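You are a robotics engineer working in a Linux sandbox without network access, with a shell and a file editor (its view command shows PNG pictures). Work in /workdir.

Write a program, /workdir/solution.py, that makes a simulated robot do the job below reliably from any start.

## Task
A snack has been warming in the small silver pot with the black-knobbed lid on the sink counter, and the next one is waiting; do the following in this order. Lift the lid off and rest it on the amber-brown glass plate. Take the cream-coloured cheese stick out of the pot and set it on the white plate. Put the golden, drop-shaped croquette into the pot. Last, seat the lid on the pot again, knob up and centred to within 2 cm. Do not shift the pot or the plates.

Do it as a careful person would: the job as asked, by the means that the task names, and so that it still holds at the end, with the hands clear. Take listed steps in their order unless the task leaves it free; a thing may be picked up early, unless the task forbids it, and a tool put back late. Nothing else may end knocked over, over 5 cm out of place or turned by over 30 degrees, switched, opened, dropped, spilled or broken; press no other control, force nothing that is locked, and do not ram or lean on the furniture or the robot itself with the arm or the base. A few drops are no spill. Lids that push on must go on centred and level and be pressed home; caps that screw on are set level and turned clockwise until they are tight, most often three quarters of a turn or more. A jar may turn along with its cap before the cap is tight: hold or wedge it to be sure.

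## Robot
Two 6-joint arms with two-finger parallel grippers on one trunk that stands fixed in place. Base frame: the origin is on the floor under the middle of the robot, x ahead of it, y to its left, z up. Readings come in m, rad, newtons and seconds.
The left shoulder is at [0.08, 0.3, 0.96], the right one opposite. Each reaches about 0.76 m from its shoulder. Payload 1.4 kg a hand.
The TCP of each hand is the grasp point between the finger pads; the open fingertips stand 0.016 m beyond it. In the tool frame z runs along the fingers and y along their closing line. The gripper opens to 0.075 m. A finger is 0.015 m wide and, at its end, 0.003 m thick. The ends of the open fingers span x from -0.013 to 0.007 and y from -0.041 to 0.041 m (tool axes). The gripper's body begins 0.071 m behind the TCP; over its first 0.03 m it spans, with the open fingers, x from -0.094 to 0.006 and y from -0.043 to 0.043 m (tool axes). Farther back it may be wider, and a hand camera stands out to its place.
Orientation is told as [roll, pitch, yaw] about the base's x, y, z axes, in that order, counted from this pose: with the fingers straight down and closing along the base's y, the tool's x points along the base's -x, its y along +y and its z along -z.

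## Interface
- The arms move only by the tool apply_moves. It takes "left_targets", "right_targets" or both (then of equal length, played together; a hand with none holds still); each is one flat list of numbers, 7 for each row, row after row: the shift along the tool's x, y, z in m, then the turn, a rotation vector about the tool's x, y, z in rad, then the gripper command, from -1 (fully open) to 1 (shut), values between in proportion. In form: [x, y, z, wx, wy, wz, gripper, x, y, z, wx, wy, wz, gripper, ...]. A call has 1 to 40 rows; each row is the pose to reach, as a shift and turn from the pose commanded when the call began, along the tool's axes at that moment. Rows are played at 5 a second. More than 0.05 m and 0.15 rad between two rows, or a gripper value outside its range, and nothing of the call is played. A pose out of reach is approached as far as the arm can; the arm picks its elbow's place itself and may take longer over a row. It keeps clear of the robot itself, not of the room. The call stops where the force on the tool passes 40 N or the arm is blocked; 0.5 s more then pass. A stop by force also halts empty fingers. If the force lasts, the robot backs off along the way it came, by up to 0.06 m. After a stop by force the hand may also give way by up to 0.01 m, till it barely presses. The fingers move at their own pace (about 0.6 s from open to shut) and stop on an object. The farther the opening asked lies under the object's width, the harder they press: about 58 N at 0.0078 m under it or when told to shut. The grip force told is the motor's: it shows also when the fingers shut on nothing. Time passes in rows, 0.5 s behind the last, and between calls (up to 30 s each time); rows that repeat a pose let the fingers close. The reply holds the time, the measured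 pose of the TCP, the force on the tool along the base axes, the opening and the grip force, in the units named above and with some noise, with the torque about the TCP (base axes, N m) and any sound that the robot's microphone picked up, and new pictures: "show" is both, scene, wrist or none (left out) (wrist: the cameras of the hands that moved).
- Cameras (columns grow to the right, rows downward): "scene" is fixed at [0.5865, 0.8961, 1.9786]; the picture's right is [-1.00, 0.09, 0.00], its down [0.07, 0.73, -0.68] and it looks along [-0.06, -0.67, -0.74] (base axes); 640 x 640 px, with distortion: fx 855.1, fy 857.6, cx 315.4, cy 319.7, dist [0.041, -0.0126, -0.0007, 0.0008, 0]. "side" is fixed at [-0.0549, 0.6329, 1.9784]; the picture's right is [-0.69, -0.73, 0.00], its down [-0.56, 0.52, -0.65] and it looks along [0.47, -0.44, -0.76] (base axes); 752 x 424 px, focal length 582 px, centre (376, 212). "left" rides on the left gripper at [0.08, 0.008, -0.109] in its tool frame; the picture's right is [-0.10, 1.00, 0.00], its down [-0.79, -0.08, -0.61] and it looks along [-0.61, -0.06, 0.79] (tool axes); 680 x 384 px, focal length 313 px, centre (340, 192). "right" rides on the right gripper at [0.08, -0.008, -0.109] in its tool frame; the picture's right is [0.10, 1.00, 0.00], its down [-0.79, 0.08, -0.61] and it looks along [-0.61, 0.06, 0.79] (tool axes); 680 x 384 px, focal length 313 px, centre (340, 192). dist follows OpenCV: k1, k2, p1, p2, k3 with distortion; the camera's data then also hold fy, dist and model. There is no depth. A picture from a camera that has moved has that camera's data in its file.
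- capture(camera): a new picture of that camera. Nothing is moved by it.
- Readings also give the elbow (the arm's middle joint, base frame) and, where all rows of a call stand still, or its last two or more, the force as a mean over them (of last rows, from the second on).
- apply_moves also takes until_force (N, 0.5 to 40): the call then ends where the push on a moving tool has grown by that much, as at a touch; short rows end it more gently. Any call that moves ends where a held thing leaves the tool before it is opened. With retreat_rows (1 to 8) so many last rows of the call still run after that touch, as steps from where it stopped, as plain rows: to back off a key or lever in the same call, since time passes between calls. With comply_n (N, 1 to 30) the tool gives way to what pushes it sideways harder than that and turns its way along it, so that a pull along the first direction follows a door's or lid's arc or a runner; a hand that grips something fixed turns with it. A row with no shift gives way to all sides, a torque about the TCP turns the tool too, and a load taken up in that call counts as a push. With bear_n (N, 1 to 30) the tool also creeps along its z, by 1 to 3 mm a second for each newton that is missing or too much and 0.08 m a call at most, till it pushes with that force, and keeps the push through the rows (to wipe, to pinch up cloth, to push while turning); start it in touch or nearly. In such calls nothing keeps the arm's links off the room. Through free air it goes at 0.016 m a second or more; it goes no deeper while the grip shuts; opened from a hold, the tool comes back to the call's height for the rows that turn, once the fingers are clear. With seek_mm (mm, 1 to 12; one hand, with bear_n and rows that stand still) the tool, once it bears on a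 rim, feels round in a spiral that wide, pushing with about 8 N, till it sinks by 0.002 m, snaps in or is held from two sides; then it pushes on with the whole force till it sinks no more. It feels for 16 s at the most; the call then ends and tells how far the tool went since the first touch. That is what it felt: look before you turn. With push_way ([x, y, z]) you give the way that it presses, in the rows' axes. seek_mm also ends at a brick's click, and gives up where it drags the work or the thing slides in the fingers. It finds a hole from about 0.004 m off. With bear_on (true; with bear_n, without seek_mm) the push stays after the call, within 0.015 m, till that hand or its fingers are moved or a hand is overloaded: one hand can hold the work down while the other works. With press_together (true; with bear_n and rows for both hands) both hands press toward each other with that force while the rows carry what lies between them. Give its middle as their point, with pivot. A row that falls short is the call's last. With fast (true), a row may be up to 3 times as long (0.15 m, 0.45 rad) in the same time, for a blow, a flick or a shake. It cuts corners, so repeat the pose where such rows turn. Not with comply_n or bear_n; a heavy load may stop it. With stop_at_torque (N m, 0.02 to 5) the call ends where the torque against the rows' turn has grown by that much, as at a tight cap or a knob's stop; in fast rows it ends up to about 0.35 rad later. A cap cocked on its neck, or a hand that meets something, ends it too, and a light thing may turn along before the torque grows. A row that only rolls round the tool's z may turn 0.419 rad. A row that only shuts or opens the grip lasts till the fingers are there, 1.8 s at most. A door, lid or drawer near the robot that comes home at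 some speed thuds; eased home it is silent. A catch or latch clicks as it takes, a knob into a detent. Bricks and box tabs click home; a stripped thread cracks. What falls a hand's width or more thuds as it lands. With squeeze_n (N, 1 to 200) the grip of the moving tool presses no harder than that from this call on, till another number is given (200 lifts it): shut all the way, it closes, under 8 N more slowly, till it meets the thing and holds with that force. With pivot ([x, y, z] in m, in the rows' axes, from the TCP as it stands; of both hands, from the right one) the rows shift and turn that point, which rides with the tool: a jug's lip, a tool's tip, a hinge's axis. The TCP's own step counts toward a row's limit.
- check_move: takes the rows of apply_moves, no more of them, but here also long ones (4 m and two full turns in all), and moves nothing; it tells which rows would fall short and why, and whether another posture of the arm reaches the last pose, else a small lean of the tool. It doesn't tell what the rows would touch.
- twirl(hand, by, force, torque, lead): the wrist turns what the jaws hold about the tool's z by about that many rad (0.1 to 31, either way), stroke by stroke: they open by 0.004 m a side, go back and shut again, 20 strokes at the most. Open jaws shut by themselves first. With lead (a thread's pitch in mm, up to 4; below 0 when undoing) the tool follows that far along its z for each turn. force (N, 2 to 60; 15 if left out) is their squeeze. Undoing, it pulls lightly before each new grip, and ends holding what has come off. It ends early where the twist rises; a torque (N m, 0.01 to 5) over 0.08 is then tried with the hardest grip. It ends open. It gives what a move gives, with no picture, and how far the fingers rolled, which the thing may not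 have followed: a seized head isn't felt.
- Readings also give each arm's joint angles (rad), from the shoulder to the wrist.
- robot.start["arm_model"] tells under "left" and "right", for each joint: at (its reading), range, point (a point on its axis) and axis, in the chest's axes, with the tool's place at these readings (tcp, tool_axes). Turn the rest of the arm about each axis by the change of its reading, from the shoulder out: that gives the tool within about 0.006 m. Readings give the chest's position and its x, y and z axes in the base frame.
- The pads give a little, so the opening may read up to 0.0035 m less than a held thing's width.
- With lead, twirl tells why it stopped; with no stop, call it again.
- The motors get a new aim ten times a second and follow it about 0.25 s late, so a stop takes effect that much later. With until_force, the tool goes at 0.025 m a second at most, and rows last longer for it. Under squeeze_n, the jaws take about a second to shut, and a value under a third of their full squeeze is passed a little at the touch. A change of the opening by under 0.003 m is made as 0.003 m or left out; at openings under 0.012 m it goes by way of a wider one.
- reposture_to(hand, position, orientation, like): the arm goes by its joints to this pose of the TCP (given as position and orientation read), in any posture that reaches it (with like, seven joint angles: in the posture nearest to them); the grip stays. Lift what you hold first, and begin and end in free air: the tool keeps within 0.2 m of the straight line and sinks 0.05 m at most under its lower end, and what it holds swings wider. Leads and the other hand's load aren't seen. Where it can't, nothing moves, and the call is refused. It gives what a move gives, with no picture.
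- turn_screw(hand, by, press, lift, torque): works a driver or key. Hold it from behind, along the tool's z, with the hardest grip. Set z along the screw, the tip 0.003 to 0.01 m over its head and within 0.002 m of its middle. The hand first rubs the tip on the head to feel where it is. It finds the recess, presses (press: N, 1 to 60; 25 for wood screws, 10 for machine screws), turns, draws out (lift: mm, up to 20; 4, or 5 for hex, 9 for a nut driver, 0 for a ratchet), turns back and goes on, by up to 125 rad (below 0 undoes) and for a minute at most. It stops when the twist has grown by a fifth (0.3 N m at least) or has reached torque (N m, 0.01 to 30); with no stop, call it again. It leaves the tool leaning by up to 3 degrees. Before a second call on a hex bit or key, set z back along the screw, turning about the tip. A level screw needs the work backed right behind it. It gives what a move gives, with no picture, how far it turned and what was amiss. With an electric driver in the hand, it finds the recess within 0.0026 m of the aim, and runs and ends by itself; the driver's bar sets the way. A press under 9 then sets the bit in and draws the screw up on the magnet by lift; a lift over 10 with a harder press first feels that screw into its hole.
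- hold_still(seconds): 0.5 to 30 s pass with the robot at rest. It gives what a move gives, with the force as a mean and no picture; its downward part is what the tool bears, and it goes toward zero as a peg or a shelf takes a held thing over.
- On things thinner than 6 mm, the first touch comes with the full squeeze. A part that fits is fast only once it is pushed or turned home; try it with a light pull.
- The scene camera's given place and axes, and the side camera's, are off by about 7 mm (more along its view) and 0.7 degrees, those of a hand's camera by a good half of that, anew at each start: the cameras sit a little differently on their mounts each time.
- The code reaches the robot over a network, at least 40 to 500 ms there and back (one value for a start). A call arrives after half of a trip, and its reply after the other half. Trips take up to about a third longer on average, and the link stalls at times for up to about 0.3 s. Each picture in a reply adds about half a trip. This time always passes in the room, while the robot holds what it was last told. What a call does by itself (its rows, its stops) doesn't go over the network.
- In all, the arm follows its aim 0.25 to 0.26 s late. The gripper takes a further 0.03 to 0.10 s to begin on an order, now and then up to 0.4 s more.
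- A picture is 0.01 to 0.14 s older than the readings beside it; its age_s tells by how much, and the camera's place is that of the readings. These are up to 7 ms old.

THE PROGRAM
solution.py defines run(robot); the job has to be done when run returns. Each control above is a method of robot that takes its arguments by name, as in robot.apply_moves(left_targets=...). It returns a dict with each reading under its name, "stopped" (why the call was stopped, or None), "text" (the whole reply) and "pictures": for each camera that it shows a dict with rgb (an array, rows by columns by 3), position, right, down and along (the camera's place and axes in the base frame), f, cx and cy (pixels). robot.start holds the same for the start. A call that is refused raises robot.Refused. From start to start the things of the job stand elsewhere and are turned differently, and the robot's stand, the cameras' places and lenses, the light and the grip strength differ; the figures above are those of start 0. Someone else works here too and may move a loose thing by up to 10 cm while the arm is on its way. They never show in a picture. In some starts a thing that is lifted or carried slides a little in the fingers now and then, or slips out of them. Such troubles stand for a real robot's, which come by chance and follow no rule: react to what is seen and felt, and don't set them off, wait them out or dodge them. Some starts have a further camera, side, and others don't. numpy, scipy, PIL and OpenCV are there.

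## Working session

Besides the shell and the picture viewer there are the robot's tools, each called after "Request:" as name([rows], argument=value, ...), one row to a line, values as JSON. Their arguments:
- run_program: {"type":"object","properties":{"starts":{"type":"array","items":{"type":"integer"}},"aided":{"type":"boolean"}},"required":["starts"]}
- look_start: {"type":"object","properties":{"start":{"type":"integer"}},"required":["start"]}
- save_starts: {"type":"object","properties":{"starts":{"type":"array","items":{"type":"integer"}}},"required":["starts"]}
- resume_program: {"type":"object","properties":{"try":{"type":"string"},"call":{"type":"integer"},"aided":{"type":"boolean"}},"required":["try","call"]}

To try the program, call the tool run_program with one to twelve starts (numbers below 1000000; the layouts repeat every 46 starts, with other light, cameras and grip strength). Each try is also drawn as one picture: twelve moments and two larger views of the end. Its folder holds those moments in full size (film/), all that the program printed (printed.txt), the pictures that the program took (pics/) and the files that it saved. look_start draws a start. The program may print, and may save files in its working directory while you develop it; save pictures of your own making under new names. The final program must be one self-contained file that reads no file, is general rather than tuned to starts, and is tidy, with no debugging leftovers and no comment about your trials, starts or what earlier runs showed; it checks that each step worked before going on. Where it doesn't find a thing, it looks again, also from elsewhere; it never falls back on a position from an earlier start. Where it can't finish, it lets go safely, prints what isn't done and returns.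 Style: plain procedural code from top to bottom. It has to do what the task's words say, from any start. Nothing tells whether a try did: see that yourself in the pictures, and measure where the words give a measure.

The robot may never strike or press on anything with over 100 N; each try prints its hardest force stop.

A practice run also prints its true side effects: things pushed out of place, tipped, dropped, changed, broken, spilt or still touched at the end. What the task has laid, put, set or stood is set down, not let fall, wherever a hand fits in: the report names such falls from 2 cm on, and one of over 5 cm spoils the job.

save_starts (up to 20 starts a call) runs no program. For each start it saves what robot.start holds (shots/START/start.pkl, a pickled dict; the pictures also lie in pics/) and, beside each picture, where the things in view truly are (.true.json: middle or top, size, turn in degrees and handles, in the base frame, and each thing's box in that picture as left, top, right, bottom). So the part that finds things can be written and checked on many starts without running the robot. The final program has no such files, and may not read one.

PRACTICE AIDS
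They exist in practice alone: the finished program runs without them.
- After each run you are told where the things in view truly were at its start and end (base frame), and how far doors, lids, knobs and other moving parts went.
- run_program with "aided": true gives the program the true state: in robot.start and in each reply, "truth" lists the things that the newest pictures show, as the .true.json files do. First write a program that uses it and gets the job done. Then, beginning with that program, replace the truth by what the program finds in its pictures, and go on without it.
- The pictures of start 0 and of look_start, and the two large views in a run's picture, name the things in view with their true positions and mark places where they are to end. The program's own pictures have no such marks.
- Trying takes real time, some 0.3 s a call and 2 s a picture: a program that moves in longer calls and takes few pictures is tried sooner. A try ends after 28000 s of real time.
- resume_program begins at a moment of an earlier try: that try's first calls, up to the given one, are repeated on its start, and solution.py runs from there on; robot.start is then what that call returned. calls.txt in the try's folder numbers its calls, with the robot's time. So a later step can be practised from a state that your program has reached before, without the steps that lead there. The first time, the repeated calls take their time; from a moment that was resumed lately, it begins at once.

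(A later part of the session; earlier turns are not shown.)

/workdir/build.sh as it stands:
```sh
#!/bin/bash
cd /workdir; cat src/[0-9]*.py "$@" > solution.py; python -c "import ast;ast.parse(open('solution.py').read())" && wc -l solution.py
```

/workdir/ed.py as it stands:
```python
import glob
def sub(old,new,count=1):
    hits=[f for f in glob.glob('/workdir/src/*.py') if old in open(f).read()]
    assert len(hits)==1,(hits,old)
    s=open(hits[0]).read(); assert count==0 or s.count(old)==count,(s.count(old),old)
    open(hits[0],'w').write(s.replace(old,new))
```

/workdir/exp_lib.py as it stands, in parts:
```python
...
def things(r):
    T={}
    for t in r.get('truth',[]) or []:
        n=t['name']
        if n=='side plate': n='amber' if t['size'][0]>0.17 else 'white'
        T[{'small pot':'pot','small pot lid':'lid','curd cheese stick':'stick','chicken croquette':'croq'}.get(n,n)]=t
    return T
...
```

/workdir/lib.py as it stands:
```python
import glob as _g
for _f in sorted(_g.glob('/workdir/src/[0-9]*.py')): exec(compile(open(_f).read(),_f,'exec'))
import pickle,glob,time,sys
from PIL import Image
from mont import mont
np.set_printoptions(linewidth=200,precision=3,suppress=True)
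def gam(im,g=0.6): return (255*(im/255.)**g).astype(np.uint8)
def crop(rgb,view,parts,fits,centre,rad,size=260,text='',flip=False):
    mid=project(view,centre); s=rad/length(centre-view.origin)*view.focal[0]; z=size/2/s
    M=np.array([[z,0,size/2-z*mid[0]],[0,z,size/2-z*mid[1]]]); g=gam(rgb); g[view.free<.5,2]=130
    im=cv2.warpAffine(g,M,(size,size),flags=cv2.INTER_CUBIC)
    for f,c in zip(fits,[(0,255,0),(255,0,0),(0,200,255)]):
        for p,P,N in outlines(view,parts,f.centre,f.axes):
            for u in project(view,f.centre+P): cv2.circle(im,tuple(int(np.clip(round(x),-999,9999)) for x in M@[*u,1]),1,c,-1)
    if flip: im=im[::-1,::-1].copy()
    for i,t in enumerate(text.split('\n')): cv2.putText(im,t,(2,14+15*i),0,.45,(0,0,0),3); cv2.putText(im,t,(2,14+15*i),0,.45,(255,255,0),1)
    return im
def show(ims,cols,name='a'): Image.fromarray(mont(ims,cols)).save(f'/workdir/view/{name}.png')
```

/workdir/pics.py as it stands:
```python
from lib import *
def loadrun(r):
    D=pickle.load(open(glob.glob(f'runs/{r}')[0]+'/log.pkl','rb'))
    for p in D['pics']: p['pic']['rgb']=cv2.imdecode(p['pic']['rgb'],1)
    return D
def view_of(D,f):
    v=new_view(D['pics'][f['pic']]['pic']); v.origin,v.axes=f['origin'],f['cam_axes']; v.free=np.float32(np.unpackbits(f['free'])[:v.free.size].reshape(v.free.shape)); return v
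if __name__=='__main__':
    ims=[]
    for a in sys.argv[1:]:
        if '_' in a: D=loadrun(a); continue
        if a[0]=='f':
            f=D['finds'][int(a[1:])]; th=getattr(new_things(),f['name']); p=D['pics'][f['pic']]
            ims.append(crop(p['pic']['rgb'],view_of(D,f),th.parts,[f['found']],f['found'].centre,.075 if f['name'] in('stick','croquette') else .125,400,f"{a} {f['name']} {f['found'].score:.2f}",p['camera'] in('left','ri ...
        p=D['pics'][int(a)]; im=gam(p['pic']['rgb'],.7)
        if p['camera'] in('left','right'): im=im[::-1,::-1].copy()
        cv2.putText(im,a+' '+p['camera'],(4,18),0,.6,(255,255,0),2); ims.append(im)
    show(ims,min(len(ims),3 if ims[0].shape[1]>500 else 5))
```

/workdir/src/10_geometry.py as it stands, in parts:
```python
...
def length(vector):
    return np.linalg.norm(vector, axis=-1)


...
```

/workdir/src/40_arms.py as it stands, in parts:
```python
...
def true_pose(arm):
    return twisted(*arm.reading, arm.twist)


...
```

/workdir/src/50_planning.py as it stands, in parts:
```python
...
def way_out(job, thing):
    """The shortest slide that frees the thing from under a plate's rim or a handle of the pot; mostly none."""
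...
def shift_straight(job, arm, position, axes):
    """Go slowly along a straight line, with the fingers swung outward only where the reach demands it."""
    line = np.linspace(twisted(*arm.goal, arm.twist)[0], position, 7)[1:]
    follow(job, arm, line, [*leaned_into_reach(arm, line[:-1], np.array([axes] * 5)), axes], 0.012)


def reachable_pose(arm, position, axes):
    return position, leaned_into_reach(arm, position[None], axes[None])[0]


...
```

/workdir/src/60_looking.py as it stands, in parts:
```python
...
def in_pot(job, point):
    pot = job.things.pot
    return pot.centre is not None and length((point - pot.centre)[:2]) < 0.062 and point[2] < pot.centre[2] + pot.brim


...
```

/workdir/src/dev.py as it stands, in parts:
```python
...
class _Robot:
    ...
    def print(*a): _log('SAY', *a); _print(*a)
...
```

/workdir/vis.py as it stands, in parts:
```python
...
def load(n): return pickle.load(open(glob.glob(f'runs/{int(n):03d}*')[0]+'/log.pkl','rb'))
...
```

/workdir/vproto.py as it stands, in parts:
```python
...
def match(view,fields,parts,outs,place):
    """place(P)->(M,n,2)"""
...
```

Request:
resume_program(try="023_start45", call=52, aided=true)

```text
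start 45: the program ran to its end; ended at 97 s after 2 calls; force stops 0; side effects: cheese stick is still touched; picture: runs/027_start45/film.png
truly, at the start (base frame, m): small pot lid middle [0.63, -0.042, 1.022], turned -91.0 degrees; side plate middle [0.59, -0.27, 0.932], turned -98.0 degrees; curd cheese stick middle [0.63, -0.018, 0.961], turned -91.0 degrees; side plate middle [0.828, 0.182, 0.934], turned 92.0 degrees; chicken croquette middle [0.556, 0.133, 0.948], turned -2.0 degrees; small pot middle [0.63, -0.038, 0.958], turned -1.0 degrees; steel beaker middle [0.667, -0.214, 0.604], turned -91.0 degrees; enamel pot middle [0.667, -0.219, 0.56], turned -86.0 degrees; drinking glass middle [0.834, -0.365, 0.97], turned -91.0 degrees
truly, at the end (base frame, m): small pot lid middle [0.592, -0.268, 0.955], turned -110.0 degrees; side plate middle [0.591, -0.269, 0.932], turned -99.0 degrees; curd cheese stick middle [0.63, -0.016, 0.962], turned -87.0 degrees; side plate middle [0.828, 0.182, 0.934], turned 92.0 degrees; chicken croquette middle [0.556, 0.133, 0.948], turned -2.0 degrees; small pot middle [0.63, -0.038, 0.958], turned -1.0 degrees; drinking glass middle [0.836, -0.249, 0.97], turned -91.0 degrees; flat lid middle [0.741, 0.005, 0.652], turned -91.0 degrees; cutlery holder middle [0.991, 0.0, 1.002], turned -91.0 degrees; spoon middle [0.991, -0.019, 1.011], turned -2.0 degrees; glass tray middle [0.855, -0.307, 0.93], turned -91.0 degrees; spoon middle [1.005, 0.018, 1.013], turned 15.0 degrees; fork middle [1.024, -0.017, 1.016], turned -1.0 degrees; drinking glass middle [0.9, -0.308, 0.97], turned -91.0 degrees; drinking glass middle [0.834, -0.365, 0.97], turned -91.0 degrees; sponge middle [1.004, 0.17,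 0.943]
time_s 96.5; right_position [0.6202, -0.0113, 0.9992]; right_orientation [0.131, -0.965, 0.009]; right_finger_gap 0.0297; right_ft_force [-5.7, -3.7, 1.6]; right_gripper_force 2.0; stopped None; 
   curd cheese stick [0.63, -0.016, 0.962] 0 -87.0
   small pot [0.63, -0.038, 0.958] 0 -1.0
stopped None; 
   curd cheese stick [0.63, -0.016, 0.962] 0 -87.0
   small pot [0.63, -0.038, 0.958] 0 -1.0
stopped None; 
   curd cheese stick [0.63, -0.016, 0.962] 0 -87.0
   small pot [0.63, -0.038, 0.958] 0 -1.0
```

```bash
cd /workdir && cat > t_sag.py <<'EOF'
import re,glob,sys,numpy as np,collections
rows=collections.defaultdict(list)
for f in sum((glob.glob(f'runs/{p}/log.txt') for p in sys.argv[1:]),[]):
    for l in open(f):
        m=re.match(r'#\d+ t=\d+ (\w) (\S+) (\d+) at \[(.*?)\] pitch (\d+) miss \[(.*?)\] lead \[(.*?)\] F .* gap (\S+) (\S+)',l)
        if m:
            p=np.array(m[4].split(),float); miss=np.array(m[6].split(),float)
            base=np.array([.06,.3 if m[1]=='l' else -.3])
            rows[m[2]].append((np.hypot(*(p[:2]-base)),miss[2],float(m[8]),p[2]))
for k,v in sorted(rows.items()):
    v=np.array(v)
    if len(v)<10: continue
    print(k,len(v))
    for lo,hi in((0,.45),(.45,.55),(.55,.65),(.65,.9)):
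        s=v[(v[:,0]>=lo)&(v[:,0]<hi)]
        if len(s)>3: print('    reach',lo,hi,len(s),np.percentile(s[:,1],[0,5,50,95,100]).round(0))
EOF
python t_sag.py '019*' '020*' '021*' '022*' '024*' | grep -A4 -E "travel|shift_straight" | grep -v "^--" | head -70
```

```text
approach/inspect/travel 157
    reach 0 0.45 46 [-6. -4. -2.  3.  3.]
    reach 0.45 0.55 108 [-12.  -8.   2.   5.  10.]
check_outcome/inspect/travel 153
    reach 0 0.45 54 [-8. -7. -4.  1.  2.]
    reach 0.45 0.55 91 [-10.  -8.   1.   6.  13.]
    reach 0.55 0.65 8 [-2.  0.  5.  7.  7.]
croquette_in_pot/inspect/travel 36
    reach 0 0.45 19 [-6. -6. -4. -0.  0.]
    reach 0.45 0.55 17 [-4. -0.  2.  4.  4.]
deliver/place/rub_home 20
    reach 0.45 0.55 4 [2. 2. 2. 3. 3.]
deliver/place/travel 156
    reach 0 0.45 6 [-6. -6. -5. -4. -4.]
    reach 0.45 0.55 42 [-11. -11.  -7.   2.   3.]
    reach 0.55 0.65 74 [-18. -13.  -3.   3.   4.]
    reach 0.65 0.9 34 [-19. -10.  -4.   1.   4.]
let_go/withdraw/shift_straight 149
    reach 0 0.45 15 [-8. -8. -7.  4.  4.]
    reach 0.45 0.55 63 [-12. -11.  -8.   3.   4.]
    reach 0.55 0.65 63 [-14. -14.  -9.  -2.   1.]
    reach 0.65 0.9 8 [-11. -11. -10.  -7.  -6.]
locate/lookouts/travel 10
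    reach 0 0.45 10 [-1. -1.  0.  3.  3.]
lookouts/park/travel 11
    reach 0 0.45 11 [-0.  0.  1.  3.  4.]
move_thing/inspect/travel 342
    reach 0 0.45 176 [-10.  -6.  -0.   3.   9.]
    reach 0.45 0.55 148 [-2.  1.  3.  6. 14.]
    reach 0.55 0.65 18 [0. 2. 4. 7. 9.]
move_thing/pick/set_opening 141
move_thing/pick/shift_straight 280
    reach 0 0.45 16 [-11. -10.  -1.   5.   5.]
    reach 0.45 0.55 86 [-19. -15.  -1.   6.   8.]
    reach 0.55 0.65 150 [-20. -10.   1.   6.  10.]
    reach 0.65 0.9 28 [-13. -10.   5.   7.   8.]
move_thing/place/travel 98
    reach 0 0.45 4 [-6. -6. -6. -5. -5.]
    reach 0.45 0.55 22 [-13. -12.  -8.  -2.   1.]
    reach 0.55 0.65 54 [-19. -14.  -3.   2.   4.]
    reach 0.65 0.9 18 [-16.  -9.  -1.   3.   4.]
park/travel 30
    reach 0 0.45 30 [-3.  0.  2.  2.  3.]
pick/approach/travel 148
    reach 0 0.45 19 [-2. -2.  2.  5.  7.]
    reach 0.45 0.55 66 [-8. -5.  2.  7.  9.]
    reach 0.55 0.65 63 [-4.  1.  6. 10. 14.]
place/let_go/set_opening 125
place/lower/shift_straight 126
    reach 0 0.45 6 [-7. -7. -4. -3. -3.]
    reach 0.45 0.55 31 [-11.  -9.  -3.   3.   4.]
    reach 0.55 0.65 62 [-14. -13.  -2.   2.  12.]
    reach 0.65 0.9 27 [-14. -11.  -2.   7.   9.]
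take_turn/park/travel 63
    reach 0 0.45 63 [-1. -0.  1.  3.  4.]
```

```bash
cd /workdir && cat > e1.py <<'EOF'
from ed import sub
sub("""COST_LIMIT = 45.0
""","""COST_LIMIT = 45.0
# Room kept on the way. A load needs more, because the arm sags under it and it may slide down in the fingers.
TRAVEL_ROOM, CARRY_ROOM = 0.028, 0.04
""")
sub("""    wanted = np.minimum.reduce([np.full(count, 0.028), room[0, 0] - 0.003 + 0.4 * length(line - start),
""","""    wanted = np.minimum.reduce([np.full(count, CARRY_ROOM if arm.load else TRAVEL_ROOM),
                                room[0, 0] - 0.003 + 0.4 * length(line - start),
""")
sub("""    position, axes = true_pose(arm)
    slide = way_out(job, thing)
    arm.taken_at = position + slide, axes
    if slide.any():
        shift_straight(job, arm, *reachable_pose(arm, position + slide + 0.004 * UP, axes))
    shift_straight(job, arm, *reachable_pose(arm, position + slide + 0.026 * UP, axes))
""","""    lift_clear(job, arm)
""")
sub("""def pick(job, arm, thing, target):
""","""def lift_clear(job, arm):
    \"\"\"Lift the load off its place; a snack in the pot goes straight up until it is well above the rim.\"\"\"
    thing, pot = arm.load.thing, job.things.pot
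    position, axes = true_pose(arm)
    slide, rise = way_out(job, thing), 0.026
    if thing.snack and in_pot(job, thing.centre):
        rise = pot.centre[2] + pot.brim + CARRY_ROOM - lowest_point(thing)
    arm.taken_at = position + slide, axes
    if slide.any():
        shift_straight(job, arm, *reachable_pose(arm, position + slide + 0.004 * UP, axes))
    shift_straight(job, arm, *reachable_pose(arm, position + slide + rise * UP, axes))


def pick(job, arm, thing, target):
""")
sub("""    bottom = thing.centre[2] + (thing.skin @ thing.axes[2]).min()
    if not thing.handled or thing.lost or bottom > target.centre[2] + target.brim + 0.008:
""","""    if not thing.handled or thing.lost or lowest_point(thing) > target.centre[2] + target.brim + 0.008:
""")
sub("""def holds(arm, thing):
""","""def lowest_point(thing):
    return thing.centre[2] + (thing.skin @ thing.axes[2]).min()


def holds(arm, thing):
""")
EOF
python e1.py && ./build.sh src/dev.py; cat t_shift.py summ.py | head -60
```

```text
1456 solution.py
# where does the pot move?
import glob,re,sys,numpy as np
for d in sorted(glob.glob('runs/'+sys.argv[1])):
    try: L=open(d+'/log.txt').read().split('\n')
    except: continue
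    last={}; out=[]; plan=''
    for i,l in enumerate(L):
        if '    plan ' in l: plan=l.split()[1][:4]
        m=re.match(r'\s+TRUE (pot|white|amber) (\[.*?\])',l)
        if m:
            c=np.array(eval(m[2]))
            if m[1] in last and np.linalg.norm(c-last[m[1]])>.0019:
                nxt=[x for x in L[i:] if x.startswith('#') and ' t=' in x][0]
                out.append('%s %s:%s %.0f'%(m[1][0],plan,nxt.split()[3].split('/',1)[1].replace('shift_straight','ss'),1000*np.linalg.norm(c-last[m[1]])))
            last[m[1]]=c
    if out: print(d[6:],' | '.join(out))
import sys,glob,re,numpy as np
for d in sorted(glob.glob('runs/'+sys.argv[1]),key=lambda d:(d[:8],int(d.split('start')[1].split('_')[0]))):
    try: L=open(d+'/log.txt').read().split('\n')
    except: continue
    H={}; jumps=[]; held=False; last=''
    for l in L:
        if l.startswith('#') and ' t=' in l: last=l.split()[3]
        m=re.match(r'\s+TRUE (\w+) (\[.*?\]) tilt (\d+)',l)
        if m:
            n,c=m[1],np.array(eval(m[2])); 
            if n in H and np.linalg.norm(c-H[n][-1][0])>.012 and abs(c[2]-H[n][-1][0][2])<.002: jumps.append('%s %.0fmm @%s'%(n,1000*np.linalg.norm(c-H[n][-1][0]),last))
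            H.setdefault(n,[]).append((c,int(m[3])))
    f=lambda a,b:1000*np.linalg.norm((H[a][-1][0]-H[b][-1][0])[:2])
    sh=lambda a:1000*np.linalg.norm(H[a][-1][0]-H[a][0][0])
    print(d[5:].ljust(13),'lid %2.0f t%d|stick %2.0f t%2d|croq %2.0f t%3d z%.3f|shift %2.0f %2.0f %2.0f'%(f('lid','pot'),H['lid'][-1][1],f('stick','white'),H['stick'][-1][1],f('croquette','pot'),H['croquette'][-1][1],H['croquette'][-1][0][2],sh('pot'),sh('amber'),sh('white')),
      'set',sum('SAY Setback' in l for l in L),'again',sum('once more' in l for l in L),[l for l in L if l.startswith('END')],jumps or '')
```

Request:
run_program(starts=[45,137,183,169,171,152,165,106,123,176], aided=true)

```text
start 45: the program ran to its end; ended at 311 s after 156 calls; force stops 0; side effects: none; picture: runs/028_start45/film.png
truly, at the start (base frame, m): small pot lid middle [0.63, -0.042, 1.022], turned -91.0 degrees; side plate middle [0.59, -0.27, 0.932], turned -98.0 degrees; curd cheese stick middle [0.63, -0.018, 0.961], turned -91.0 degrees; side plate middle [0.828, 0.182, 0.934], turned 92.0 degrees; chicken croquette middle [0.556, 0.133, 0.948], turned -2.0 degrees; small pot middle [0.63, -0.038, 0.958], turned -1.0 degrees; steel beaker middle [0.667, -0.214, 0.604], turned -91.0 degrees; enamel pot middle [0.667, -0.219, 0.56], turned -86.0 degrees; drinking glass middle [0.834, -0.365, 0.97], turned -91.0 degrees
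truly, at the end (base frame, m): small pot lid middle [0.628, -0.039, 1.013], turned -88.0 degrees; side plate middle [0.592, -0.268, 0.932], turned -100.0 degrees; curd cheese stick middle [0.798, 0.186, 0.964], turned -9.0 degrees; side plate middle [0.827, 0.182, 0.934], turned 92.0 degrees; chicken croquette middle [0.661, -0.025, 0.952], turned -19.0 degrees; small pot middle [0.63, -0.038, 0.958], turned -1.0 degrees
The cheese stick has to be taken once more to get to its place.
Done.

start 137: the program ran to its end; ended at 299 s after 153 calls; force stops 0; side effects: none; picture: runs/028_start137/film.png
truly, at the start (base frame, m): small pot lid middle [0.63, -0.042, 1.022], turned -91.0 degrees; side plate middle [0.59, -0.27, 0.932], turned -98.0 degrees; curd cheese stick middle [0.63, -0.018, 0.961], turned -91.0 degrees; side plate middle [0.828, 0.182, 0.934], turned 92.0 degrees; chicken croquette middle [0.556, 0.133, 0.948], turned -2.0 degrees; small pot middle [0.63, -0.038, 0.958], turned -1.0 degrees; steel beaker middle [0.667, -0.214, 0.604], turned -91.0 degrees; enamel pot middle [0.667, -0.219, 0.56], turned -86.0 degrees; drinking glass middle [0.834, -0.365, 0.97], turned -91.0 degrees; drinking glass middle [0.836, -0.249, 0.97], turned -91.0 degrees
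truly, at the end (base frame, m): small pot lid middle [0.629, -0.039, 1.013], turned -81.0 degrees; side plate middle [0.59, -0.27, 0.932], turned -98.0 degrees; curd cheese stick middle [0.8, 0.185, 0.964], turned -4.0 degrees; side plate middle [0.828, 0.182, 0.934], turned 92.0 degrees; chicken croquette middle [0.654, -0.025, 0.952], turned -10.0 degrees; small pot middle [0.631, -0.038, 0.958], turned 0.0 degrees
The cheese stick has to be taken once more to get to its place.
Done.

start 183: the program ran to its end; ended at 274 s after 131 calls; force stops 0; side effects: none; picture: runs/028_start183/film.png
truly, at the start (base frame, m): small pot lid middle [0.63, -0.042, 1.022], turned -91.0 degrees; side plate middle [0.59, -0.27, 0.932], turned -98.0 degrees; curd cheese stick middle [0.63, -0.018, 0.961], turned -91.0 degrees; side plate middle [0.828, 0.182, 0.934], turned 92.0 degrees; chicken croquette middle [0.556, 0.133, 0.948], turned -2.0 degrees; small pot middle [0.63, -0.038, 0.958], turned -1.0 degrees; steel beaker middle [0.667, -0.214, 0.604], turned -91.0 degrees; enamel pot middle [0.667, -0.219, 0.56], turned -86.0 degrees; drinking glass middle [0.834, -0.365, 0.97], turned -91.0 degrees; drinking glass middle [0.836, -0.249, 0.97], turned -91.0 degrees
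truly, at the end (base frame, m): small pot lid middle [0.629, -0.04, 1.013], turned -82.0 degrees; side plate middle [0.591, -0.269, 0.932], turned -99.0 degrees; curd cheese stick middle [0.839, 0.183, 0.943], turned -91.0 degrees; side plate middle [0.828, 0.182, 0.934], turned 92.0 degrees; chicken croquette middle [0.658, -0.025, 0.952], turned -19.0 degrees; small pot middle [0.631, -0.039, 0.958], turned 0.0 degrees
Done.

start 169: the program ran to its end; ended at 349 s after 152 calls; force stops 0; side effects: none; picture: runs/028_start169/film.png
truly, at the start (base frame, m): small pot lid middle [0.692, -0.106, 1.022], turned -88.0 degrees; side plate middle [0.662, -0.285, 0.932], turned 178.0 degrees; curd cheese stick middle [0.691, -0.082, 0.961], turned -88.0 degrees; side plate middle [0.819, 0.213, 0.934], turned -37.0 degrees; chicken croquette middle [0.605, 0.009, 0.948], turned -35.0 degrees; small pot middle [0.691, -0.103, 0.958], turned 2.0 degrees
truly, at the end (base frame, m): small pot lid middle [0.692, -0.101, 1.013], turned -74.0 degrees; side plate middle [0.662, -0.285, 0.932], turned 178.0 degrees; curd cheese stick middle [0.809, 0.205, 0.943], turned 41.0 degrees; side plate middle [0.818, 0.213, 0.934], turned -37.0 degrees; chicken croquette middle [0.713, -0.099, 0.952], turned -43.0 degrees; small pot middle [0.693, -0.102, 0.958], turned 3.0 degrees
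The cheese stick has to be taken once more to get to its place.
Done.

start 171: the program ran to its end; ended at 277 s after 146 calls; force stops 0; side effects: none; picture: runs/028_start171/film.png
truly, at the start (base frame, m): small pot lid middle [0.646, -0.095, 1.022], turned -85.0 degrees; side plate middle [0.635, -0.346, 0.932], turned -67.0 degrees; curd cheese stick middle [0.643, -0.071, 0.961], turned -85.0 degrees; side plate middle [0.668, 0.266, 0.934], turned 94.0 degrees; chicken croquette middle [0.54, 0.211, 0.948], turned -161.0 degrees; small pot middle [0.645, -0.091, 0.958], turned 5.0 degrees; steel beaker middle [0.701, -0.262, 0.604], turned -85.0 degrees
truly, at the end (base frame, m): small pot lid middle [0.643, -0.093, 1.013], turned -73.0 degrees; side plate middle [0.637, -0.347, 0.932], turned -66.0 degrees; curd cheese stick middle [0.665, 0.269, 0.964], turned -94.0 degrees; side plate middle [0.668, 0.266, 0.934], turned 94.0 degrees; small pot middle [0.645, -0.092, 0.958], turned 5.0 degrees
The croquette has to be taken once more to get to its place.
Done.

start 152: the program ran to its end; ended at 221 s after 129 calls; force stops 0; side effects: none; picture: runs/028_start152/film.png
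truly, at the start (base frame, m): small pot lid middle [0.602, -0.238, 1.022], turned -90.0 degrees; side plate middle [0.587, -0.559, 0.932], turned -76.0 degrees; curd cheese stick middle [0.602, -0.214, 0.961], turned -90.0 degrees; side plate middle [0.773, -0.001, 0.934], turned -126.0 degrees; chicken croquette middle [0.518, -0.092, 0.948], turned -99.0 degrees; small pot middle [0.602, -0.235, 0.958], turned 0.0 degrees; steel beaker middle [0.642, -0.41, 0.604], turned -90.0 degrees; flat lid middle [0.711, -0.189, 0.652], turned -90.0 degrees; enamel pot middle [0.642, -0.415, 0.56], turned -85.0 degrees; drinking glass middle [0.812, -0.441, 0.97], turned -90.0 degrees
truly, at the end (base frame, m): small pot lid middle [0.601, -0.235, 1.013], turned -84.0 degrees; side plate middle [0.587, -0.559, 0.932], turned -76.0 degrees; curd cheese stick middle [0.749, -0.012, 0.964], turned -67.0 degrees; side plate middle [0.773, -0.001, 0.934], turned -126.0 degrees; chicken croquette middle [0.599, -0.236, 0.952], turned -116.0 degrees; small pot middle [0.602, -0.235, 0.958], turned 0.0 degrees
Done.

start 165: the program ran to its end; ended at 265 s after 124 calls; force stops 0; side effects: none; picture: runs/028_start165/film.png
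truly, at the start (base frame, m): small pot lid middle [0.617, -0.087, 1.022], turned -96.0 degrees; side plate middle [0.562, -0.319, 0.932], turned 91.0 degrees; curd cheese stick middle [0.619, -0.064, 0.961], turned -96.0 degrees; side plate middle [0.73, 0.276, 0.934], turned 38.0 degrees; chicken croquette middle [0.559, 0.138, 0.948], turned -174.0 degrees; small pot middle [0.617, -0.084, 0.958], turned -6.0 degrees; steel beaker middle [0.637, -0.262, 0.604], turned -96.0 degrees
truly, at the end (base frame, m): small pot lid middle [0.616, -0.085, 1.013], turned -93.0 degrees; side plate middle [0.562, -0.319, 0.932], turned 91.0 degrees; curd cheese stick middle [0.725, 0.273, 0.964], turned -93.0 degrees; side plate middle [0.73, 0.276, 0.934], turned 38.0 degrees; chicken croquette middle [0.646, -0.074, 0.952], turned 167.0 degrees; small pot middle [0.618, -0.084, 0.958], turned -6.0 degrees
Done.

start 106: the program ran to its end; ended at 234 s after 125 calls; force stops 0; side effects: none; picture: runs/028_start106/film.png
truly, at the start (base frame, m): small pot lid middle [0.602, -0.238, 1.022], turned -90.0 degrees; side plate middle [0.587, -0.559, 0.932], turned -76.0 degrees; curd cheese stick middle [0.602, -0.214, 0.961], turned -90.0 degrees; side plate middle [0.773, -0.001, 0.934], turned -126.0 degrees; chicken croquette middle [0.518, -0.092, 0.948], turned -99.0 degrees; small pot middle [0.602, -0.235, 0.958], turned 0.0 degrees; steel beaker middle [0.642, -0.41, 0.604], turned -90.0 degrees; flat lid middle [0.711, -0.189, 0.652], turned -90.0 degrees; enamel pot middle [0.642, -0.415, 0.56], turned -85.0 degrees; drinking glass middle [0.812, -0.441, 0.97], turned -90.0 degrees
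truly, at the end (base frame, m): small pot lid middle [0.602, -0.236, 1.013], turned -82.0 degrees; side plate middle [0.587, -0.559, 0.932], turned -76.0 degrees; curd cheese stick middle [0.746, -0.008, 0.964], turned -66.0 degrees; side plate middle [0.773, -0.001, 0.934], turned -126.0 degrees; chicken croquette middle [0.608, -0.234, 0.952], turned -116.0 degrees; small pot middle [0.604, -0.234, 0.958], turned 1.0 degrees
Done.

start 123: the program ran to its end; ended at 286 s after 150 calls; force stops 0; side effects: none; picture: runs/028_start123/film.png
truly, at the start (base frame, m): small pot lid middle [0.692, -0.106, 1.022], turned -88.0 degrees; side plate middle [0.662, -0.285, 0.932], turned 178.0 degrees; curd cheese stick middle [0.691, -0.082, 0.961], turned -88.0 degrees; side plate middle [0.819, 0.213, 0.934], turned -37.0 degrees; chicken croquette middle [0.605, 0.009, 0.948], turned -35.0 degrees; small pot middle [0.691, -0.103, 0.958], turned 2.0 degrees; steel beaker middle [0.737, -0.276, 0.604], turned -88.0 degrees
truly, at the end (base frame, m): small pot lid middle [0.685, -0.104, 1.013], turned -81.0 degrees; side plate middle [0.662, -0.285, 0.932], turned 178.0 degrees; curd cheese stick middle [0.832, 0.211, 0.946], turned -7.0 degrees; side plate middle [0.819, 0.213, 0.934], turned -37.0 degrees; chicken croquette middle [0.704, -0.093, 0.952], turned -35.0 degrees; small pot middle [0.687, -0.104, 0.958], turned 4.0 degrees
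The cheese stick has to be taken once more to get to its place.
Done.

start 176: the program ran to its end; ended at 200 s after 119 calls; force stops 0; side effects: none; picture: runs/028_start176/film.png
truly, at the start (base frame, m): small pot lid middle [0.536, 0.002, 1.022], turned -91.0 degrees; side plate middle [0.513, -0.252, 0.932], turned 99.0 degrees; curd cheese stick middle [0.536, 0.026, 0.961], turned -91.0 degrees; side plate middle [0.64, 0.263, 0.934], turned 129.0 degrees; chicken croquette middle [0.447, 0.193, 0.948], turned 151.0 degrees; small pot middle [0.536, 0.005, 0.958], turned -1.0 degrees; steel beaker middle [0.572, -0.171, 0.604], turned -91.0 degrees; drinking glass middle [0.739, -0.322, 0.97], turned -91.0 degrees; enamel pot middle [0.572, -0.176, 0.56], turned -86.0 degrees
truly, at the end (base frame, m): small pot lid middle [0.536, 0.007, 1.013], turned -78.0 degrees; side plate middle [0.513, -0.252, 0.932], turned 99.0 degrees; curd cheese stick middle [0.632, 0.263, 0.964], turned -94.0 degrees; side plate middle [0.64, 0.263, 0.934], turned 129.0 degrees; chicken croquette middle [0.566, -0.01, 0.952], turned 135.0 degrees; small pot middle [0.538, 0.006, 0.958], turned -1.0 degrees
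Done.
```

```bash
cd /workdir; python summ.py '028*'; python t_shift.py '028*'; for s in 183 123 169; do echo == $s; grep -n "TRUE stick" runs/028_start$s/log.txt | tail -6; done
```

```text
028_start45   lid  2 t0|stick 29 t 0|croq 34 t  0 z0.952|shift  0  3  1 set 0 again 1 ['END cpu 53 t 310.8'] 
028_start106  lid  3 t0|stick 28 t 0|croq  4 t  0 z0.952|shift  2  0  0 set 0 again 0 ['END cpu 37 t 233.9'] 
028_start123  lid  2 t0|stick 13 t85|croq 20 t  0 z0.952|shift  4  0  0 set 0 again 1 ['END cpu 69 t 286.2'] 
028_start137  lid  2 t0|stick 28 t 0|croq 26 t  0 z0.952|shift  1  0  0 set 0 again 1 ['END cpu 38 t 299.0'] 
028_start152  lid  1 t0|stick 26 t 0|croq  3 t  0 z0.952|shift  0  0  0 set 0 again 0 ['END cpu 31 t 220.5'] 
028_start165  lid  2 t0|stick  6 t 0|croq 30 t  0 z0.952|shift  1  0  0 set 0 again 0 ['END cpu 39 t 264.9'] 
028_start169  lid  1 t0|stick 12 t90|croq 20 t  0 z0.952|shift  2  0  1 set 0 again 1 ['END cpu 105 t 348.7'] 
028_start171  lid  2 t0|stick  4 t 0|croq 28 t  0 z0.952|shift  1  2  0 set 0 again 1 ['END cpu 58 t 277.3'] 
028_start176  lid  2 t0|stick  8 t 0|croq 32 t  0 z0.952|shift  2  0  0 set 0 again 0 ['END cpu 30 t 200.0'] 
028_start183  lid  2 t0|stick 11 t90|croq 30 t  0 z0.952|shift  1  1  0 set 0 again 0 ['END cpu 44 t 273.4'] 
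28_start106 p lid:place/rub_home 2
28_start123 p lid:place/rub_home 4
28_start176 p lid:place/rub_home 2
== 183
139:      TRUE stick [0.782, 0.186, 0.997] tilt 6 yaw -99.0 
141:      TRUE stick [0.782, 0.186, 0.976] tilt 4 yaw -99.0 
143:      TRUE stick [0.784, 0.188, 0.975] tilt 5 yaw -99.0 
146:      TRUE stick [0.785, 0.188, 0.974] tilt 5 yaw -99.0 
148:      TRUE stick [0.786, 0.188, 0.973] tilt 5 yaw -99.0 
150:      TRUE stick [0.839, 0.183, 0.943] tilt 90 yaw -91.0 
== 123
164:      TRUE stick [0.783, 0.209, 1.008] tilt 2 yaw -7.0 
171:      TRUE stick [0.782, 0.209, 1.002] tilt 2 yaw -7.0 
173:      TRUE stick [0.781, 0.21, 0.976] tilt 1 yaw -7.0 
175:      TRUE stick [0.781, 0.212, 0.972] tilt 1 yaw -7.0 
177:      TRUE stick [0.783, 0.212, 0.974] tilt 1 yaw -7.0 
179:      TRUE stick [0.832, 0.211, 0.946] tilt 85 yaw -7.0 
== 169
208:      TRUE stick [0.75, 0.223, 1.007] tilt 36 yaw -35.0 
215:      TRUE stick [0.754, 0.222, 1.002] tilt 36 yaw -35.0 
217:      TRUE stick [0.754, 0.222, 0.984] tilt 36 yaw -35.0 
219:      TRUE stick [0.756, 0.222, 0.984] tilt 36 yaw -34.0 
221:      TRUE stick [0.809, 0.204, 0.943] tilt 90 yaw 41.0 
223:      TRUE stick [0.809, 0.205, 0.943] tilt 90 yaw 41.0 
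```

```bash
cd /workdir && sed -n 165,232p runs/028_start169/log.txt | cut -c1-230
```

```text
#72 t=142 l move_thing/inspect/travel 6 at [ 0.5483 -0.0045  1.0405] pitch 47 miss [-3.4  2.5  2.9] lead [0. 0. 0.] F [-11.3, 5.3, -5.4] gap 0.075 0.1
#73 pic25 left inspect/sight/take_picture
    find53 pic25 left fingers 0.57/- [ 0.0021 -0.0073 -0.0001] axis [ 0. -0.  1.] r0.01 0.2s
    find54 pic25 left pot 0.50/- [ 0.6977 -0.0847  0.9238] axis [-0.01  0.01  1.  ] r0.05 err [ 6.4 18.7  3.2] 0.5s
    find55 pic25 left pot 0.50/- [ 0.6977 -0.0846  0.9238] axis [-0.01  0.01  1.  ] r0.14 err [ 6.3 18.7  3.3] 0.8s
    twist left [-3.  -1.1 -2.9]
#74 t=146 l approach/inspect/travel 6 at [0.5874 0.0994 1.0456] pitch 44 miss [ 0.3 -0.8  2.2] lead [0. 0. 0.] F [-10.8, 4.2, -7.0] gap 0.075 0.1
#75 pic26 left inspect/sight/take_picture
    find56 pic26 left fingers 0.49/- [ 0.0021 -0.0074  0.0003] axis [ 0. -0.  1.] r0.01 0.3s
    find57 pic26 left stick 0.35/- [0.7419 0.0215 0.9694] axis [ 0.94  0.25 -0.24] yaw -32 r0.05 err [103.9   7.5  10.4] 0.5s
    find58 pic26 left stick 0.27/- [0.6383 0.028  0.956 ] axis [-0.39 -0.17  0.9 ] yaw 32 r0.14 err [ 0.3 14.  -3. ] 3.5s
    find59 pic26 left stick 0.62/- [0.673  0.0169 0.942 ] axis [-0.54  0.84 -0.08] yaw 27 r0.14 err [ 35.    2.9 -17. ] 2.4s
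    find60 pic26 left stick 0.01/- [ 0.6948 -0.1013  0.966 ] axis [-0.01 -0.04  1.  ] yaw -2 r0.04 err [  56.8 -115.3    7. ] 0.6s
    find61 pic26 left stick 0.00/- [ 0.6994 -0.0805  0.94  ] axis [1. 0. 0.] yaw 0 r0.04 err [ 61.4 -94.5 -19. ] 1.0s
    find62 pic26 left stick 0.10/- [ 0.6945 -0.1017  0.9645] axis [ 0.53 -0.38  0.76] yaw -28 r0.04 err [  56.5 -115.7    5.5] 1.0s
#76 t=157 l approach/inspect/travel 4 at [0.5272 0.0767 1.0516] pitch 37 miss [ 2.2 -0.5 -8.4] lead [0. 0. 0.] F [3.6, -0.8, -0.3] gap 0.075 0.1
#77 pic27 left inspect/sight/take_picture
    find63 pic27 left fingers 0.44/- [ 0.002  -0.0073 -0.0002] axis [-0. -0.  1.] r0.01 0.3s
    find64 pic27 left stick 0.55/- [0.6771 0.0211 0.9394] axis [-0.72  0.69  0.05] yaw -40 r0.05 err [ 39.1   7.1 -19.6] 0.6s
    find65 pic27 left stick 0.21/- [0.6149 0.0521 0.9553] axis [-0.28 -0.05  0.96] yaw 6 r0.14 err [-23.1  38.1  -3.7] 3.4s
    find66 pic27 left stick 0.50/- [0.6771 0.0207 0.939 ] axis [-0.71  0.7   0.06] yaw -39 r0.14 err [ 39.1   6.7 -20. ] 2.6s
    find67 pic27 left stick 0.01/- [ 0.6962 -0.107   0.9656] axis [-0.1  -0.04  0.99] yaw -42 r0.04 err [  58.2 -121.     6.6] 0.6s
    find68 pic27 left stick 0.00/- [ 0.6983 -0.0781  0.9397] axis [ 0.7   0.71 -0.02] yaw 16 r0.04 err [ 60.3 -92.1 -19.3] 1.0s
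    find69 pic27 left stick 0.03/- [ 0.7179 -0.041   0.959 ] axis [ 0.31 -0.7   0.64] yaw 25 r0.04 err [ 79.9 -55.   -0. ] 1.0s
    plan cheese stick -> white plate left cost 11.1 pitch 56 grip 0.024 handles 4 1.1s
#78 t=171 l pick/approach/travel 10 at [0.6175 0.0613 0.9772] pitch 56 miss [-2.  -0.6  6. ] lead [0. 0. 0.] F [-2.7, 1.4, 0.6] gap 0.054 0.0
#79 pic28 left approach/still_there/take_picture
    find70 pic28 left stick 0.59/- [0.6807 0.0159 0.9409] axis [-0.72  0.68  0.12] yaw -35 r0.03 err [ 42.7   1.9 -18.1] 0.2s
      TRUE stick [0.651, 0.014, 0.962] tilt 24 yaw -52.0 
      TRUE croquette [0.604, 0.002, 0.949] tilt 4 yaw -47.0 
#80 t=174 l move_thing/pick/shift_straight 8 at [0.6615 0.038  0.9582] pitch 57 miss [2.7 2.5 9.8] lead [0. 0. 0.] F [-7.3, 4.0, -0.5] gap 0.054 0.1
      TRUE stick [0.647, 0.014, 0.961] tilt 27 yaw -51.0 
      TRUE croquette [0.601, -0.004, 0.948] tilt 0 yaw -47.0 
#81 t=175 l move_thing/pick/settle 3 at [0.6612 0.0361 0.9521] pitch 57 miss [2.3 0.7 5.7] lead [-1.2 -1.1 -4. ] F [-6.4, 2.5, -1.9] gap 0.054 0.1
      TRUE stick [0.646, 0.014, 0.961] tilt 28 yaw -51.0 
      TRUE croquette [0.601, -0.006, 0.948] tilt 0 yaw -47.0 
#82 t=177 l move_thing/pick/settle 3 at [0.6602 0.0366 0.9488] pitch 57 miss [1.3 1.2 2.4] lead [-2.2 -1.3 -4. ] F [-9.5, 4.6, -1.6] gap 0.054 0.0
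      TRUE stick [0.651, 0.017, 0.961] tilt 22 yaw -45.0 
#83 t=181 l move_thing/pick/set_opening 10 at [0.6582 0.0346 0.9485] pitch 57 miss [-0.8 -0.7  2.1] lead [-2.2 -1.3 -4. ] F [0.8, -0.1, 1.6] gap 0.0278 2.8
      TRUE stick [0.659, 0.033, 0.968] tilt 22 yaw -46.0 
#84 t=182 l pick/lift_clear/shift_straight 5 at [0.6676 0.0535 0.9541] pitch 57 miss [-2.6 -2.   1.7] lead [0. 0. 0.] F [-14.2, 5.2, -3.1] gap 0.0278 3.5
      TRUE stick [0.661, 0.035, 0.984] tilt 22 yaw -45.0 
#85 t=184 l pick/lift_clear/shift_straight 4 at [0.6682 0.0555 0.9714] pitch 56 miss [-2.1  0.  -3. ] lead [0. 0. 0.] F [-5.3, 2.4, -1.2] gap 0.0278 2.7
      TRUE stick [0.75, 0.223, 1.007] tilt 36 yaw -35.0 
#86 t=188 l deliver/place/travel 17 at [0.7564 0.245  0.9971] pitch 64 miss [-3.7 -1.8  3.5] lead [0. 0. 0.] F [0.7, 0.0, 1.5] gap 0.0278 2.8
#87 pic29 scene follow_target/still_view/take_picture
    find71 pic29 scene white 0.93/- [0.8181 0.2301 0.945 ] axis [-0.    0.01  1.  ] r0.00 err [-0.8 17.   0.5] 0.1s
#88 pic30 left place/check_load/take_picture
    find72 pic30 left other 0.48/- [0.7828 0.2316 0.9912] axis [-0.87  0.49  0.09] r0.01 0.4s
    find73 pic30 left white 0.85/- [0.8248 0.225  0.9511] axis [-0.03  0.03  1.  ] r0.02 err [ 6.2 11.7  6.6] 0.2s
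      TRUE stick [0.754, 0.222, 1.002] tilt 36 yaw -35.0 
#89 t=191 l deliver/place/travel 2 at [0.7601 0.2423 0.9932] pitch 66 miss [-2.8  0.1 -7.8] lead [0. 0. 0.] F [10.7, -0.8, 1.8] gap 0.0278 3.1
      TRUE stick [0.754, 0.222, 0.984] tilt 36 yaw -35.0 
#90 t=193 l place/lower/shift_straight 4 at [0.7596 0.2436 0.9747] pitch 65 miss [-3.3  1.4 -5.6] lead [0. 0. 0.] F [3.8, -1.2, 1.1] gap 0.0278 3.3
      TRUE stick [0.756, 0.222, 0.984] tilt 36 yaw -34.0 
#91 t=194 l place/lower/settle 3 at [0.7623 0.2429 0.9742] pitch 65 miss [-0.3  0.7  1.8] lead [ 1.4 -0.6  3. ] F [4.9, -0.7, 1.0] gap 0.0278 2.9
      TRUE stick [0.809, 0.204, 0.943] tilt 90 yaw 41.0 
#92 t=196 l place/let_go/set_opening 5 at [0.7619 0.2428 0.9734] pitch 65 miss [-0.7  0.6  1. ] lead [ 1.4 -0.6  3. ] F [0.6, 0.0, 0.3] gap 0.0378 0.0
      TRUE stick [0.809, 0.205, 0.943] tilt 90 yaw 41.0 
      TRUE white [0.818, 0.213, 0.934] tilt 0 yaw -37.0 
#93 t=199 l let_go/withdraw/shift_straight 11 at [0.7136 0.2527 1.0151] pitch 65 miss [ 1.2 -1.9 -8.6] lead [0. 0. 0.] F [8.3, -0.6, 0.2] gap 0.0378 0.0
#94 t=203 l check_outcome/inspect/travel 13 at [0.5833 0.2423 1.0764] pitch 43 miss [ 2.6  0.2 -8. ] lead [0. 0. 0.] F [-1.6, 1.0, -4.3] gap 0.0748 0.0
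#95 pic31 left inspect/sight/take_picture
    find74 pic31 left fingers 0.56/- [ 0.0018 -0.0073  0.0001] axis [ 0. -0.  1.] r0.01 0.2s
    find75 pic31 left stick 0.45/- [0.7604 0.2196 0.9573] axis [-0.84  0.49  0.25] yaw -24 r0.05 err [-48.6  14.6  14.3] 0.5s
    find76 pic31 left stick 0.29/- [0.7116 0.2444 0.9564] axis [0.14 0.08 0.99] yaw 26 r0.14 err [-97.4  39.4  13.4] 3.1s
    find77 pic31 left stick 0.82/- [0.8107 0.2252 0.9418] axis [-0.5   0.87  0.01] yaw -36 r0.14 err [ 1.7 20.2 -1.2] 2.4s
    plan croquette -> pot NONE ((7, 14),) 5.5s
```

```bash
cd /workdir && sed -n 95,164p runs/028_start169/log.txt | cut -c1-210; python pics.py 028_start169 19 20 26 27 28 30
```

```text
#42 pic15 right approach/still_there/take_picture
    find31 pic15 right pot 0.60/- [ 0.6964 -0.1029  0.9201] axis [-0.04 -0.    1.  ] r0.03 err [ 3.8 -0.1 -0.4] 0.2s
    find32 pic15 right stick 0.00/- [ 0.679  -0.0891  0.978 ] axis [ 0. -0.  1.] yaw 6 r0.03 err [-12.   -7.1  17. ] 0.4s
#43 t=79 r move_thing/pick/shift_straight 8 at [ 0.6867 -0.0835  0.9941] pitch 65 miss [-0.4  1.3  4.8] lead [0. 0. 0.] F [-13.2, -5.1, -2.3] gap 0.051 0.0
#44 t=81 r move_thing/pick/settle 3 at [ 0.6865 -0.0835  0.9907] pitch 65 miss [-0.7  1.3  3.3] lead [ 0.2 -0.6 -1.9] F [-8.0, -3.2, -1.1] gap 0.051 0.1
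#45 t=82 r move_thing/pick/settle 3 at [ 0.6877 -0.085   0.9896] pitch 65 miss [ 0.5 -0.2  2.2] lead [ 0.4 -1.1 -3.3] F [-1.3, -0.3, -0.3] gap 0.051 0.1
      TRUE stick [0.691, -0.08, 0.963] tilt 8 yaw -81.0 
#46 t=86 r move_thing/pick/set_opening 10 at [ 0.6884 -0.0863  0.99  ] pitch 65 miss [ 1.2 -1.5  2.6] lead [ 0.4 -1.1 -3.3] F [-1.0, -0.6, 0.6] gap 0.0288 2.5
      TRUE stick [0.69, -0.08, 1.07] tilt 10 yaw -80.0 
#47 t=90 r pick/lift_clear/shift_straight 16 at [ 0.6866 -0.0881  1.096 ] pitch 70 miss [-1.9 -1.8 -5.1] lead [0. 0. 0.] F [-8.3, -3.8, -4.0] gap 0.0288 2.0
      TRUE stick [0.658, 0.032, 0.985] tilt 8 yaw -62.0 
#48 t=94 r deliver/place/travel 15 at [0.6584 0.0254 1.0127] pitch 66 miss [-2.8 -1.7 -1.4] lead [0. 0. 0.] F [-11.4, -6.6, -3.8] gap 0.0288 2.3
#49 pic16 right place/check_load/take_picture
    find33 pic16 right other 0.37/- [0.6602 0.033  0.9847] axis [-0.   -0.12  0.99] r0.01 0.4s
      TRUE stick [0.662, 0.025, 0.981] tilt 2 yaw -61.0 
#50 t=96 r deliver/place/travel 4 at [0.66   0.023  1.0102] pitch 65 miss [-1.4 -3.7 -5.1] lead [0. 0. 0.] F [1.3, -0.3, -0.2] gap 0.0288 1.7
      TRUE stick [0.666, 0.028, 0.966] tilt 1 yaw -61.0 
#51 t=98 r place/lower/shift_straight 4 at [0.6634 0.0257 0.9938] pitch 66 miss [ 2.1 -1.  -2.5] lead [0. 0. 0.] F [9.2, 4.0, 1.5] gap 0.0288 2.0
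      TRUE stick [0.666, 0.029, 0.966] tilt 0 yaw -62.0 
#52 t=99 r place/lower/settle 3 at [0.6637 0.0266 0.9926] pitch 67 miss [ 2.4 -0.2  4.3] lead [-0.9  0.4  1.7] F [-2.3, -0.8, 0.7] gap 0.0288 2.1
      TRUE stick [0.666, 0.028, 0.966] tilt 0 yaw -62.0 
#53 t=100 r place/lower/settle 3 at [0.6633 0.0263 0.9924] pitch 67 miss [ 2.  -0.5  4.1] lead [-1.9  0.5 -0.1] F [-5.9, -3.6, -1.7] gap 0.0288 2.4
      TRUE stick [0.665, 0.028, 0.966] tilt 0 yaw -62.0 
#54 t=102 r place/lower/settle 3 at [0.6625 0.0263 0.992 ] pitch 67 miss [ 1.3 -0.5  3.7] lead [-2.8  0.7 -1.9] F [-11.7, -6.2, -2.4] gap 0.0288 2.2
      TRUE stick [0.664, 0.028, 0.966] tilt 0 yaw -62.0 
#55 t=103 r place/lower/settle 3 at [0.6615 0.0264 0.9921] pitch 67 miss [ 0.3 -0.4  3.8] lead [-3.3  0.9 -3.4] F [-6.3, -3.7, -1.3] gap 0.0288 2.1
      TRUE stick [0.664, 0.023, 0.964] tilt 7 yaw -61.0 
#56 t=105 r place/let_go/set_opening 5 at [0.6609 0.0261 0.9914] pitch 67 miss [-0.4 -0.7  3.1] lead [-3.3  0.9 -3.4] F [-3.1, -2.9, -1.0] gap 0.0488 0.5
      TRUE stick [0.638, 0.014, 0.959] tilt 38 yaw -61.0 
      TRUE croquette [0.602, 0.009, 0.949] tilt 6 yaw -35.0 
#57 t=108 r let_go/withdraw/shift_straight 12 at [0.6396 0.0122 1.0461] pitch 66 miss [  3.8  -0.4 -13.7] lead [0. 0. 0.] F [-0.2, -1.0, -1.8] gap 0.0488 0.1
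#58 t=110 r check_outcome/inspect/travel 8 at [ 0.5166 -0.0429  1.0627] pitch 40 miss [ 1.5  0.4 -9.2] lead [0. 0. 0.] F [4.3, 2.2, 1.5] gap 0.0748 0.1
#59 pic17 right inspect/sight/take_picture
    find34 pic17 right fingers 0.48/- [-0.0063  0.001  -0.0055] axis [-0.  0.  1.] r0.01 0.3s
    find35 pic17 right stick 0.26/- [0.6497 0.019  0.9518] axis [ 0.01 -0.03  1.  ] yaw 42 r0.05 err [11.7  5.  -7.2] 0.6s
    find36 pic17 right stick 0.27/- [0.6426 0.0137 0.9561] axis [0.17 0.07 0.98] yaw 16 r0.14 err [ 4.6 -0.3 -2.9] 3.3s
    find37 pic17 right stick 0.58/- [0.732  0.0598 0.9435] axis [ 0.95  0.24 -0.21] yaw 31 r0.14 err [ 94.   45.8 -15.5] 2.5s
    find38 pic17 right stick 0.01/- [ 0.7126 -0.1189  0.9659] axis [-0.14 -0.06  0.99] yaw -1 r0.04 err [  74.6 -132.9    6.9] 0.7s
    find39 pic17 right stick 0.00/- [ 0.702  -0.1598  0.9436] axis [-0.47  0.87 -0.15] yaw -30 r0.04 err [  64.  -173.8  -15.4] 1.1s
    find40 pic17 right stick 0.19/- [ 0.6661 -0.1491  0.9583] axis [-0.39 -0.66  0.64] yaw 35 r0.04 err [  28.1 -163.1   -0.7] 1.1s
#60 t=122 r check_outcome/inspect/travel 4 at [ 0.5529 -0.025   1.0468] pitch 47 miss [-1.9  1.2  6.6] lead [0. 0. 0.] F [-5.4, -2.4, -1.4] gap 0.0748 0.0
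#61 pic18 right inspect/sight/take_picture
    find41 pic18 right fingers 0.52/- [-0.007   0.001  -0.0063] axis [-0.  0.  1.] r0.01 0.3s
    find42 pic18 right stick 0.63/- [0.733  0.0547 0.9475] axis [ 0.9   0.14 -0.42] yaw 27 r0.05 err [ 95.   40.7 -11.5] 0.2s
SAY The cheese stick has to be taken once more to get to its place.
    plan cheese stick -> white plate NONE ((7, 14),) 0.2s
    plan cheese stick -> white plate NONE ((22, 45.0),) 0.9s
#62 t=128 r take_turn/park/travel 17 at [ 0.2624 -0.3003  1.1016] pitch 32 miss [ 2.5 -0.3  1.6] lead [0. 0. 0.] F [1.5, 1.8, 2.0] gap 0.0748 0.1
#63 t=131 l move_thing/inspect/travel 13 at [0.5658 0.225  1.0826] pitch 41 miss [-1.7  2.4  2.8] lead [0. 0. 0.] F [-3.6, 1.1, -1.8] gap 0.075 0.0
#64 pic19 left inspect/sight/take_picture
    find43 pic19 left fingers 0.56/- [ 0.002  -0.0073 -0.0002] axis [ 0. -0.  1.] r0.01 0.2s
    find44 pic19 left white 0.91/- [0.811  0.2068 0.9357] axis [ 0.01 -0.    1.  ] r0.05 err [-8.1 -6.2 -8.8] 0.2s
    twist left [ 0.  -1.4 -0. ]
#65 t=134 l move_thing/inspect/travel 4 at [0.6145 0.2222 1.0483] pitch 44 miss [-2.5 -1.3  3.8] lead [0. 0. 0.] F [-9.1, 1.0, -5.5] gap 0.075 0.1
#66 pic20 left inspect/sight/take_picture
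    find45 pic20 left fingers 0.46/- [ 0.0027 -0.0073  0.0007] axis [ 0. -0.  1.] r0.01 0.3s
    find46 pic20 left white 0.94/- [0.817  0.2109 0.9442] axis [-0.02  0.    1.  ] r0.05 err [-1.8 -2.1 -0.3] 0.2s
    twist left [-2.3 -1.5 -2.5]
#67 pic21 scene camera_offsets/still_view/take_picture
    find47 pic21 scene white 0.91/- [0.8245 0.2057 0.9492] axis [-0.01  0.01  1.  ] r0.05 err [ 5.5 -7.4  4.7] 0.2s
#68 pic22 right camera_offsets/still_view/take_picture
    find48 pic22 right fingers 0.52/- [-0.0066  0.001  -0.0059] axis [-0.  0.  1.] r0.01 0.2s
    find49 pic22 right white 0.76/- [0.8235 0.2171 0.9396] axis [-0.03 -0.01  1.  ] r0.05 err [ 4.9  4.2 -4.9] 0.2s
#69 pic23 side camera_offsets/still_view/take_picture
    find50 pic23 side white 0.93/- [0.8204 0.211  0.9344] axis [-0.02 -0.01  1.  ] r0.05 err [  1.5  -1.9 -10.1] 0.2s
#70 t=139 l move_thing/inspect/travel 11 at [0.4709 0.0331 1.1051] pitch 42 miss [ 2.7  0.2 -0.4] lead [0. 0. 0.] F [-1.6, 1.8, -0.8] gap 0.075 0.1
#71 pic24 left inspect/sight/take_picture
    find51 pic24 left fingers 0.57/- [ 0.0023 -0.0073  0.0002] axis [ 0. -0.  1.] r0.01 0.2s
    find52 pic24 left pot 0.66/- [ 0.6983 -0.0879  0.9228] axis [0.01 0.01 1.  ] r0.05 err [ 7.7 15.5  2.3] 0.2s
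    twist left [-2.4 -1.3 -2.3]
```

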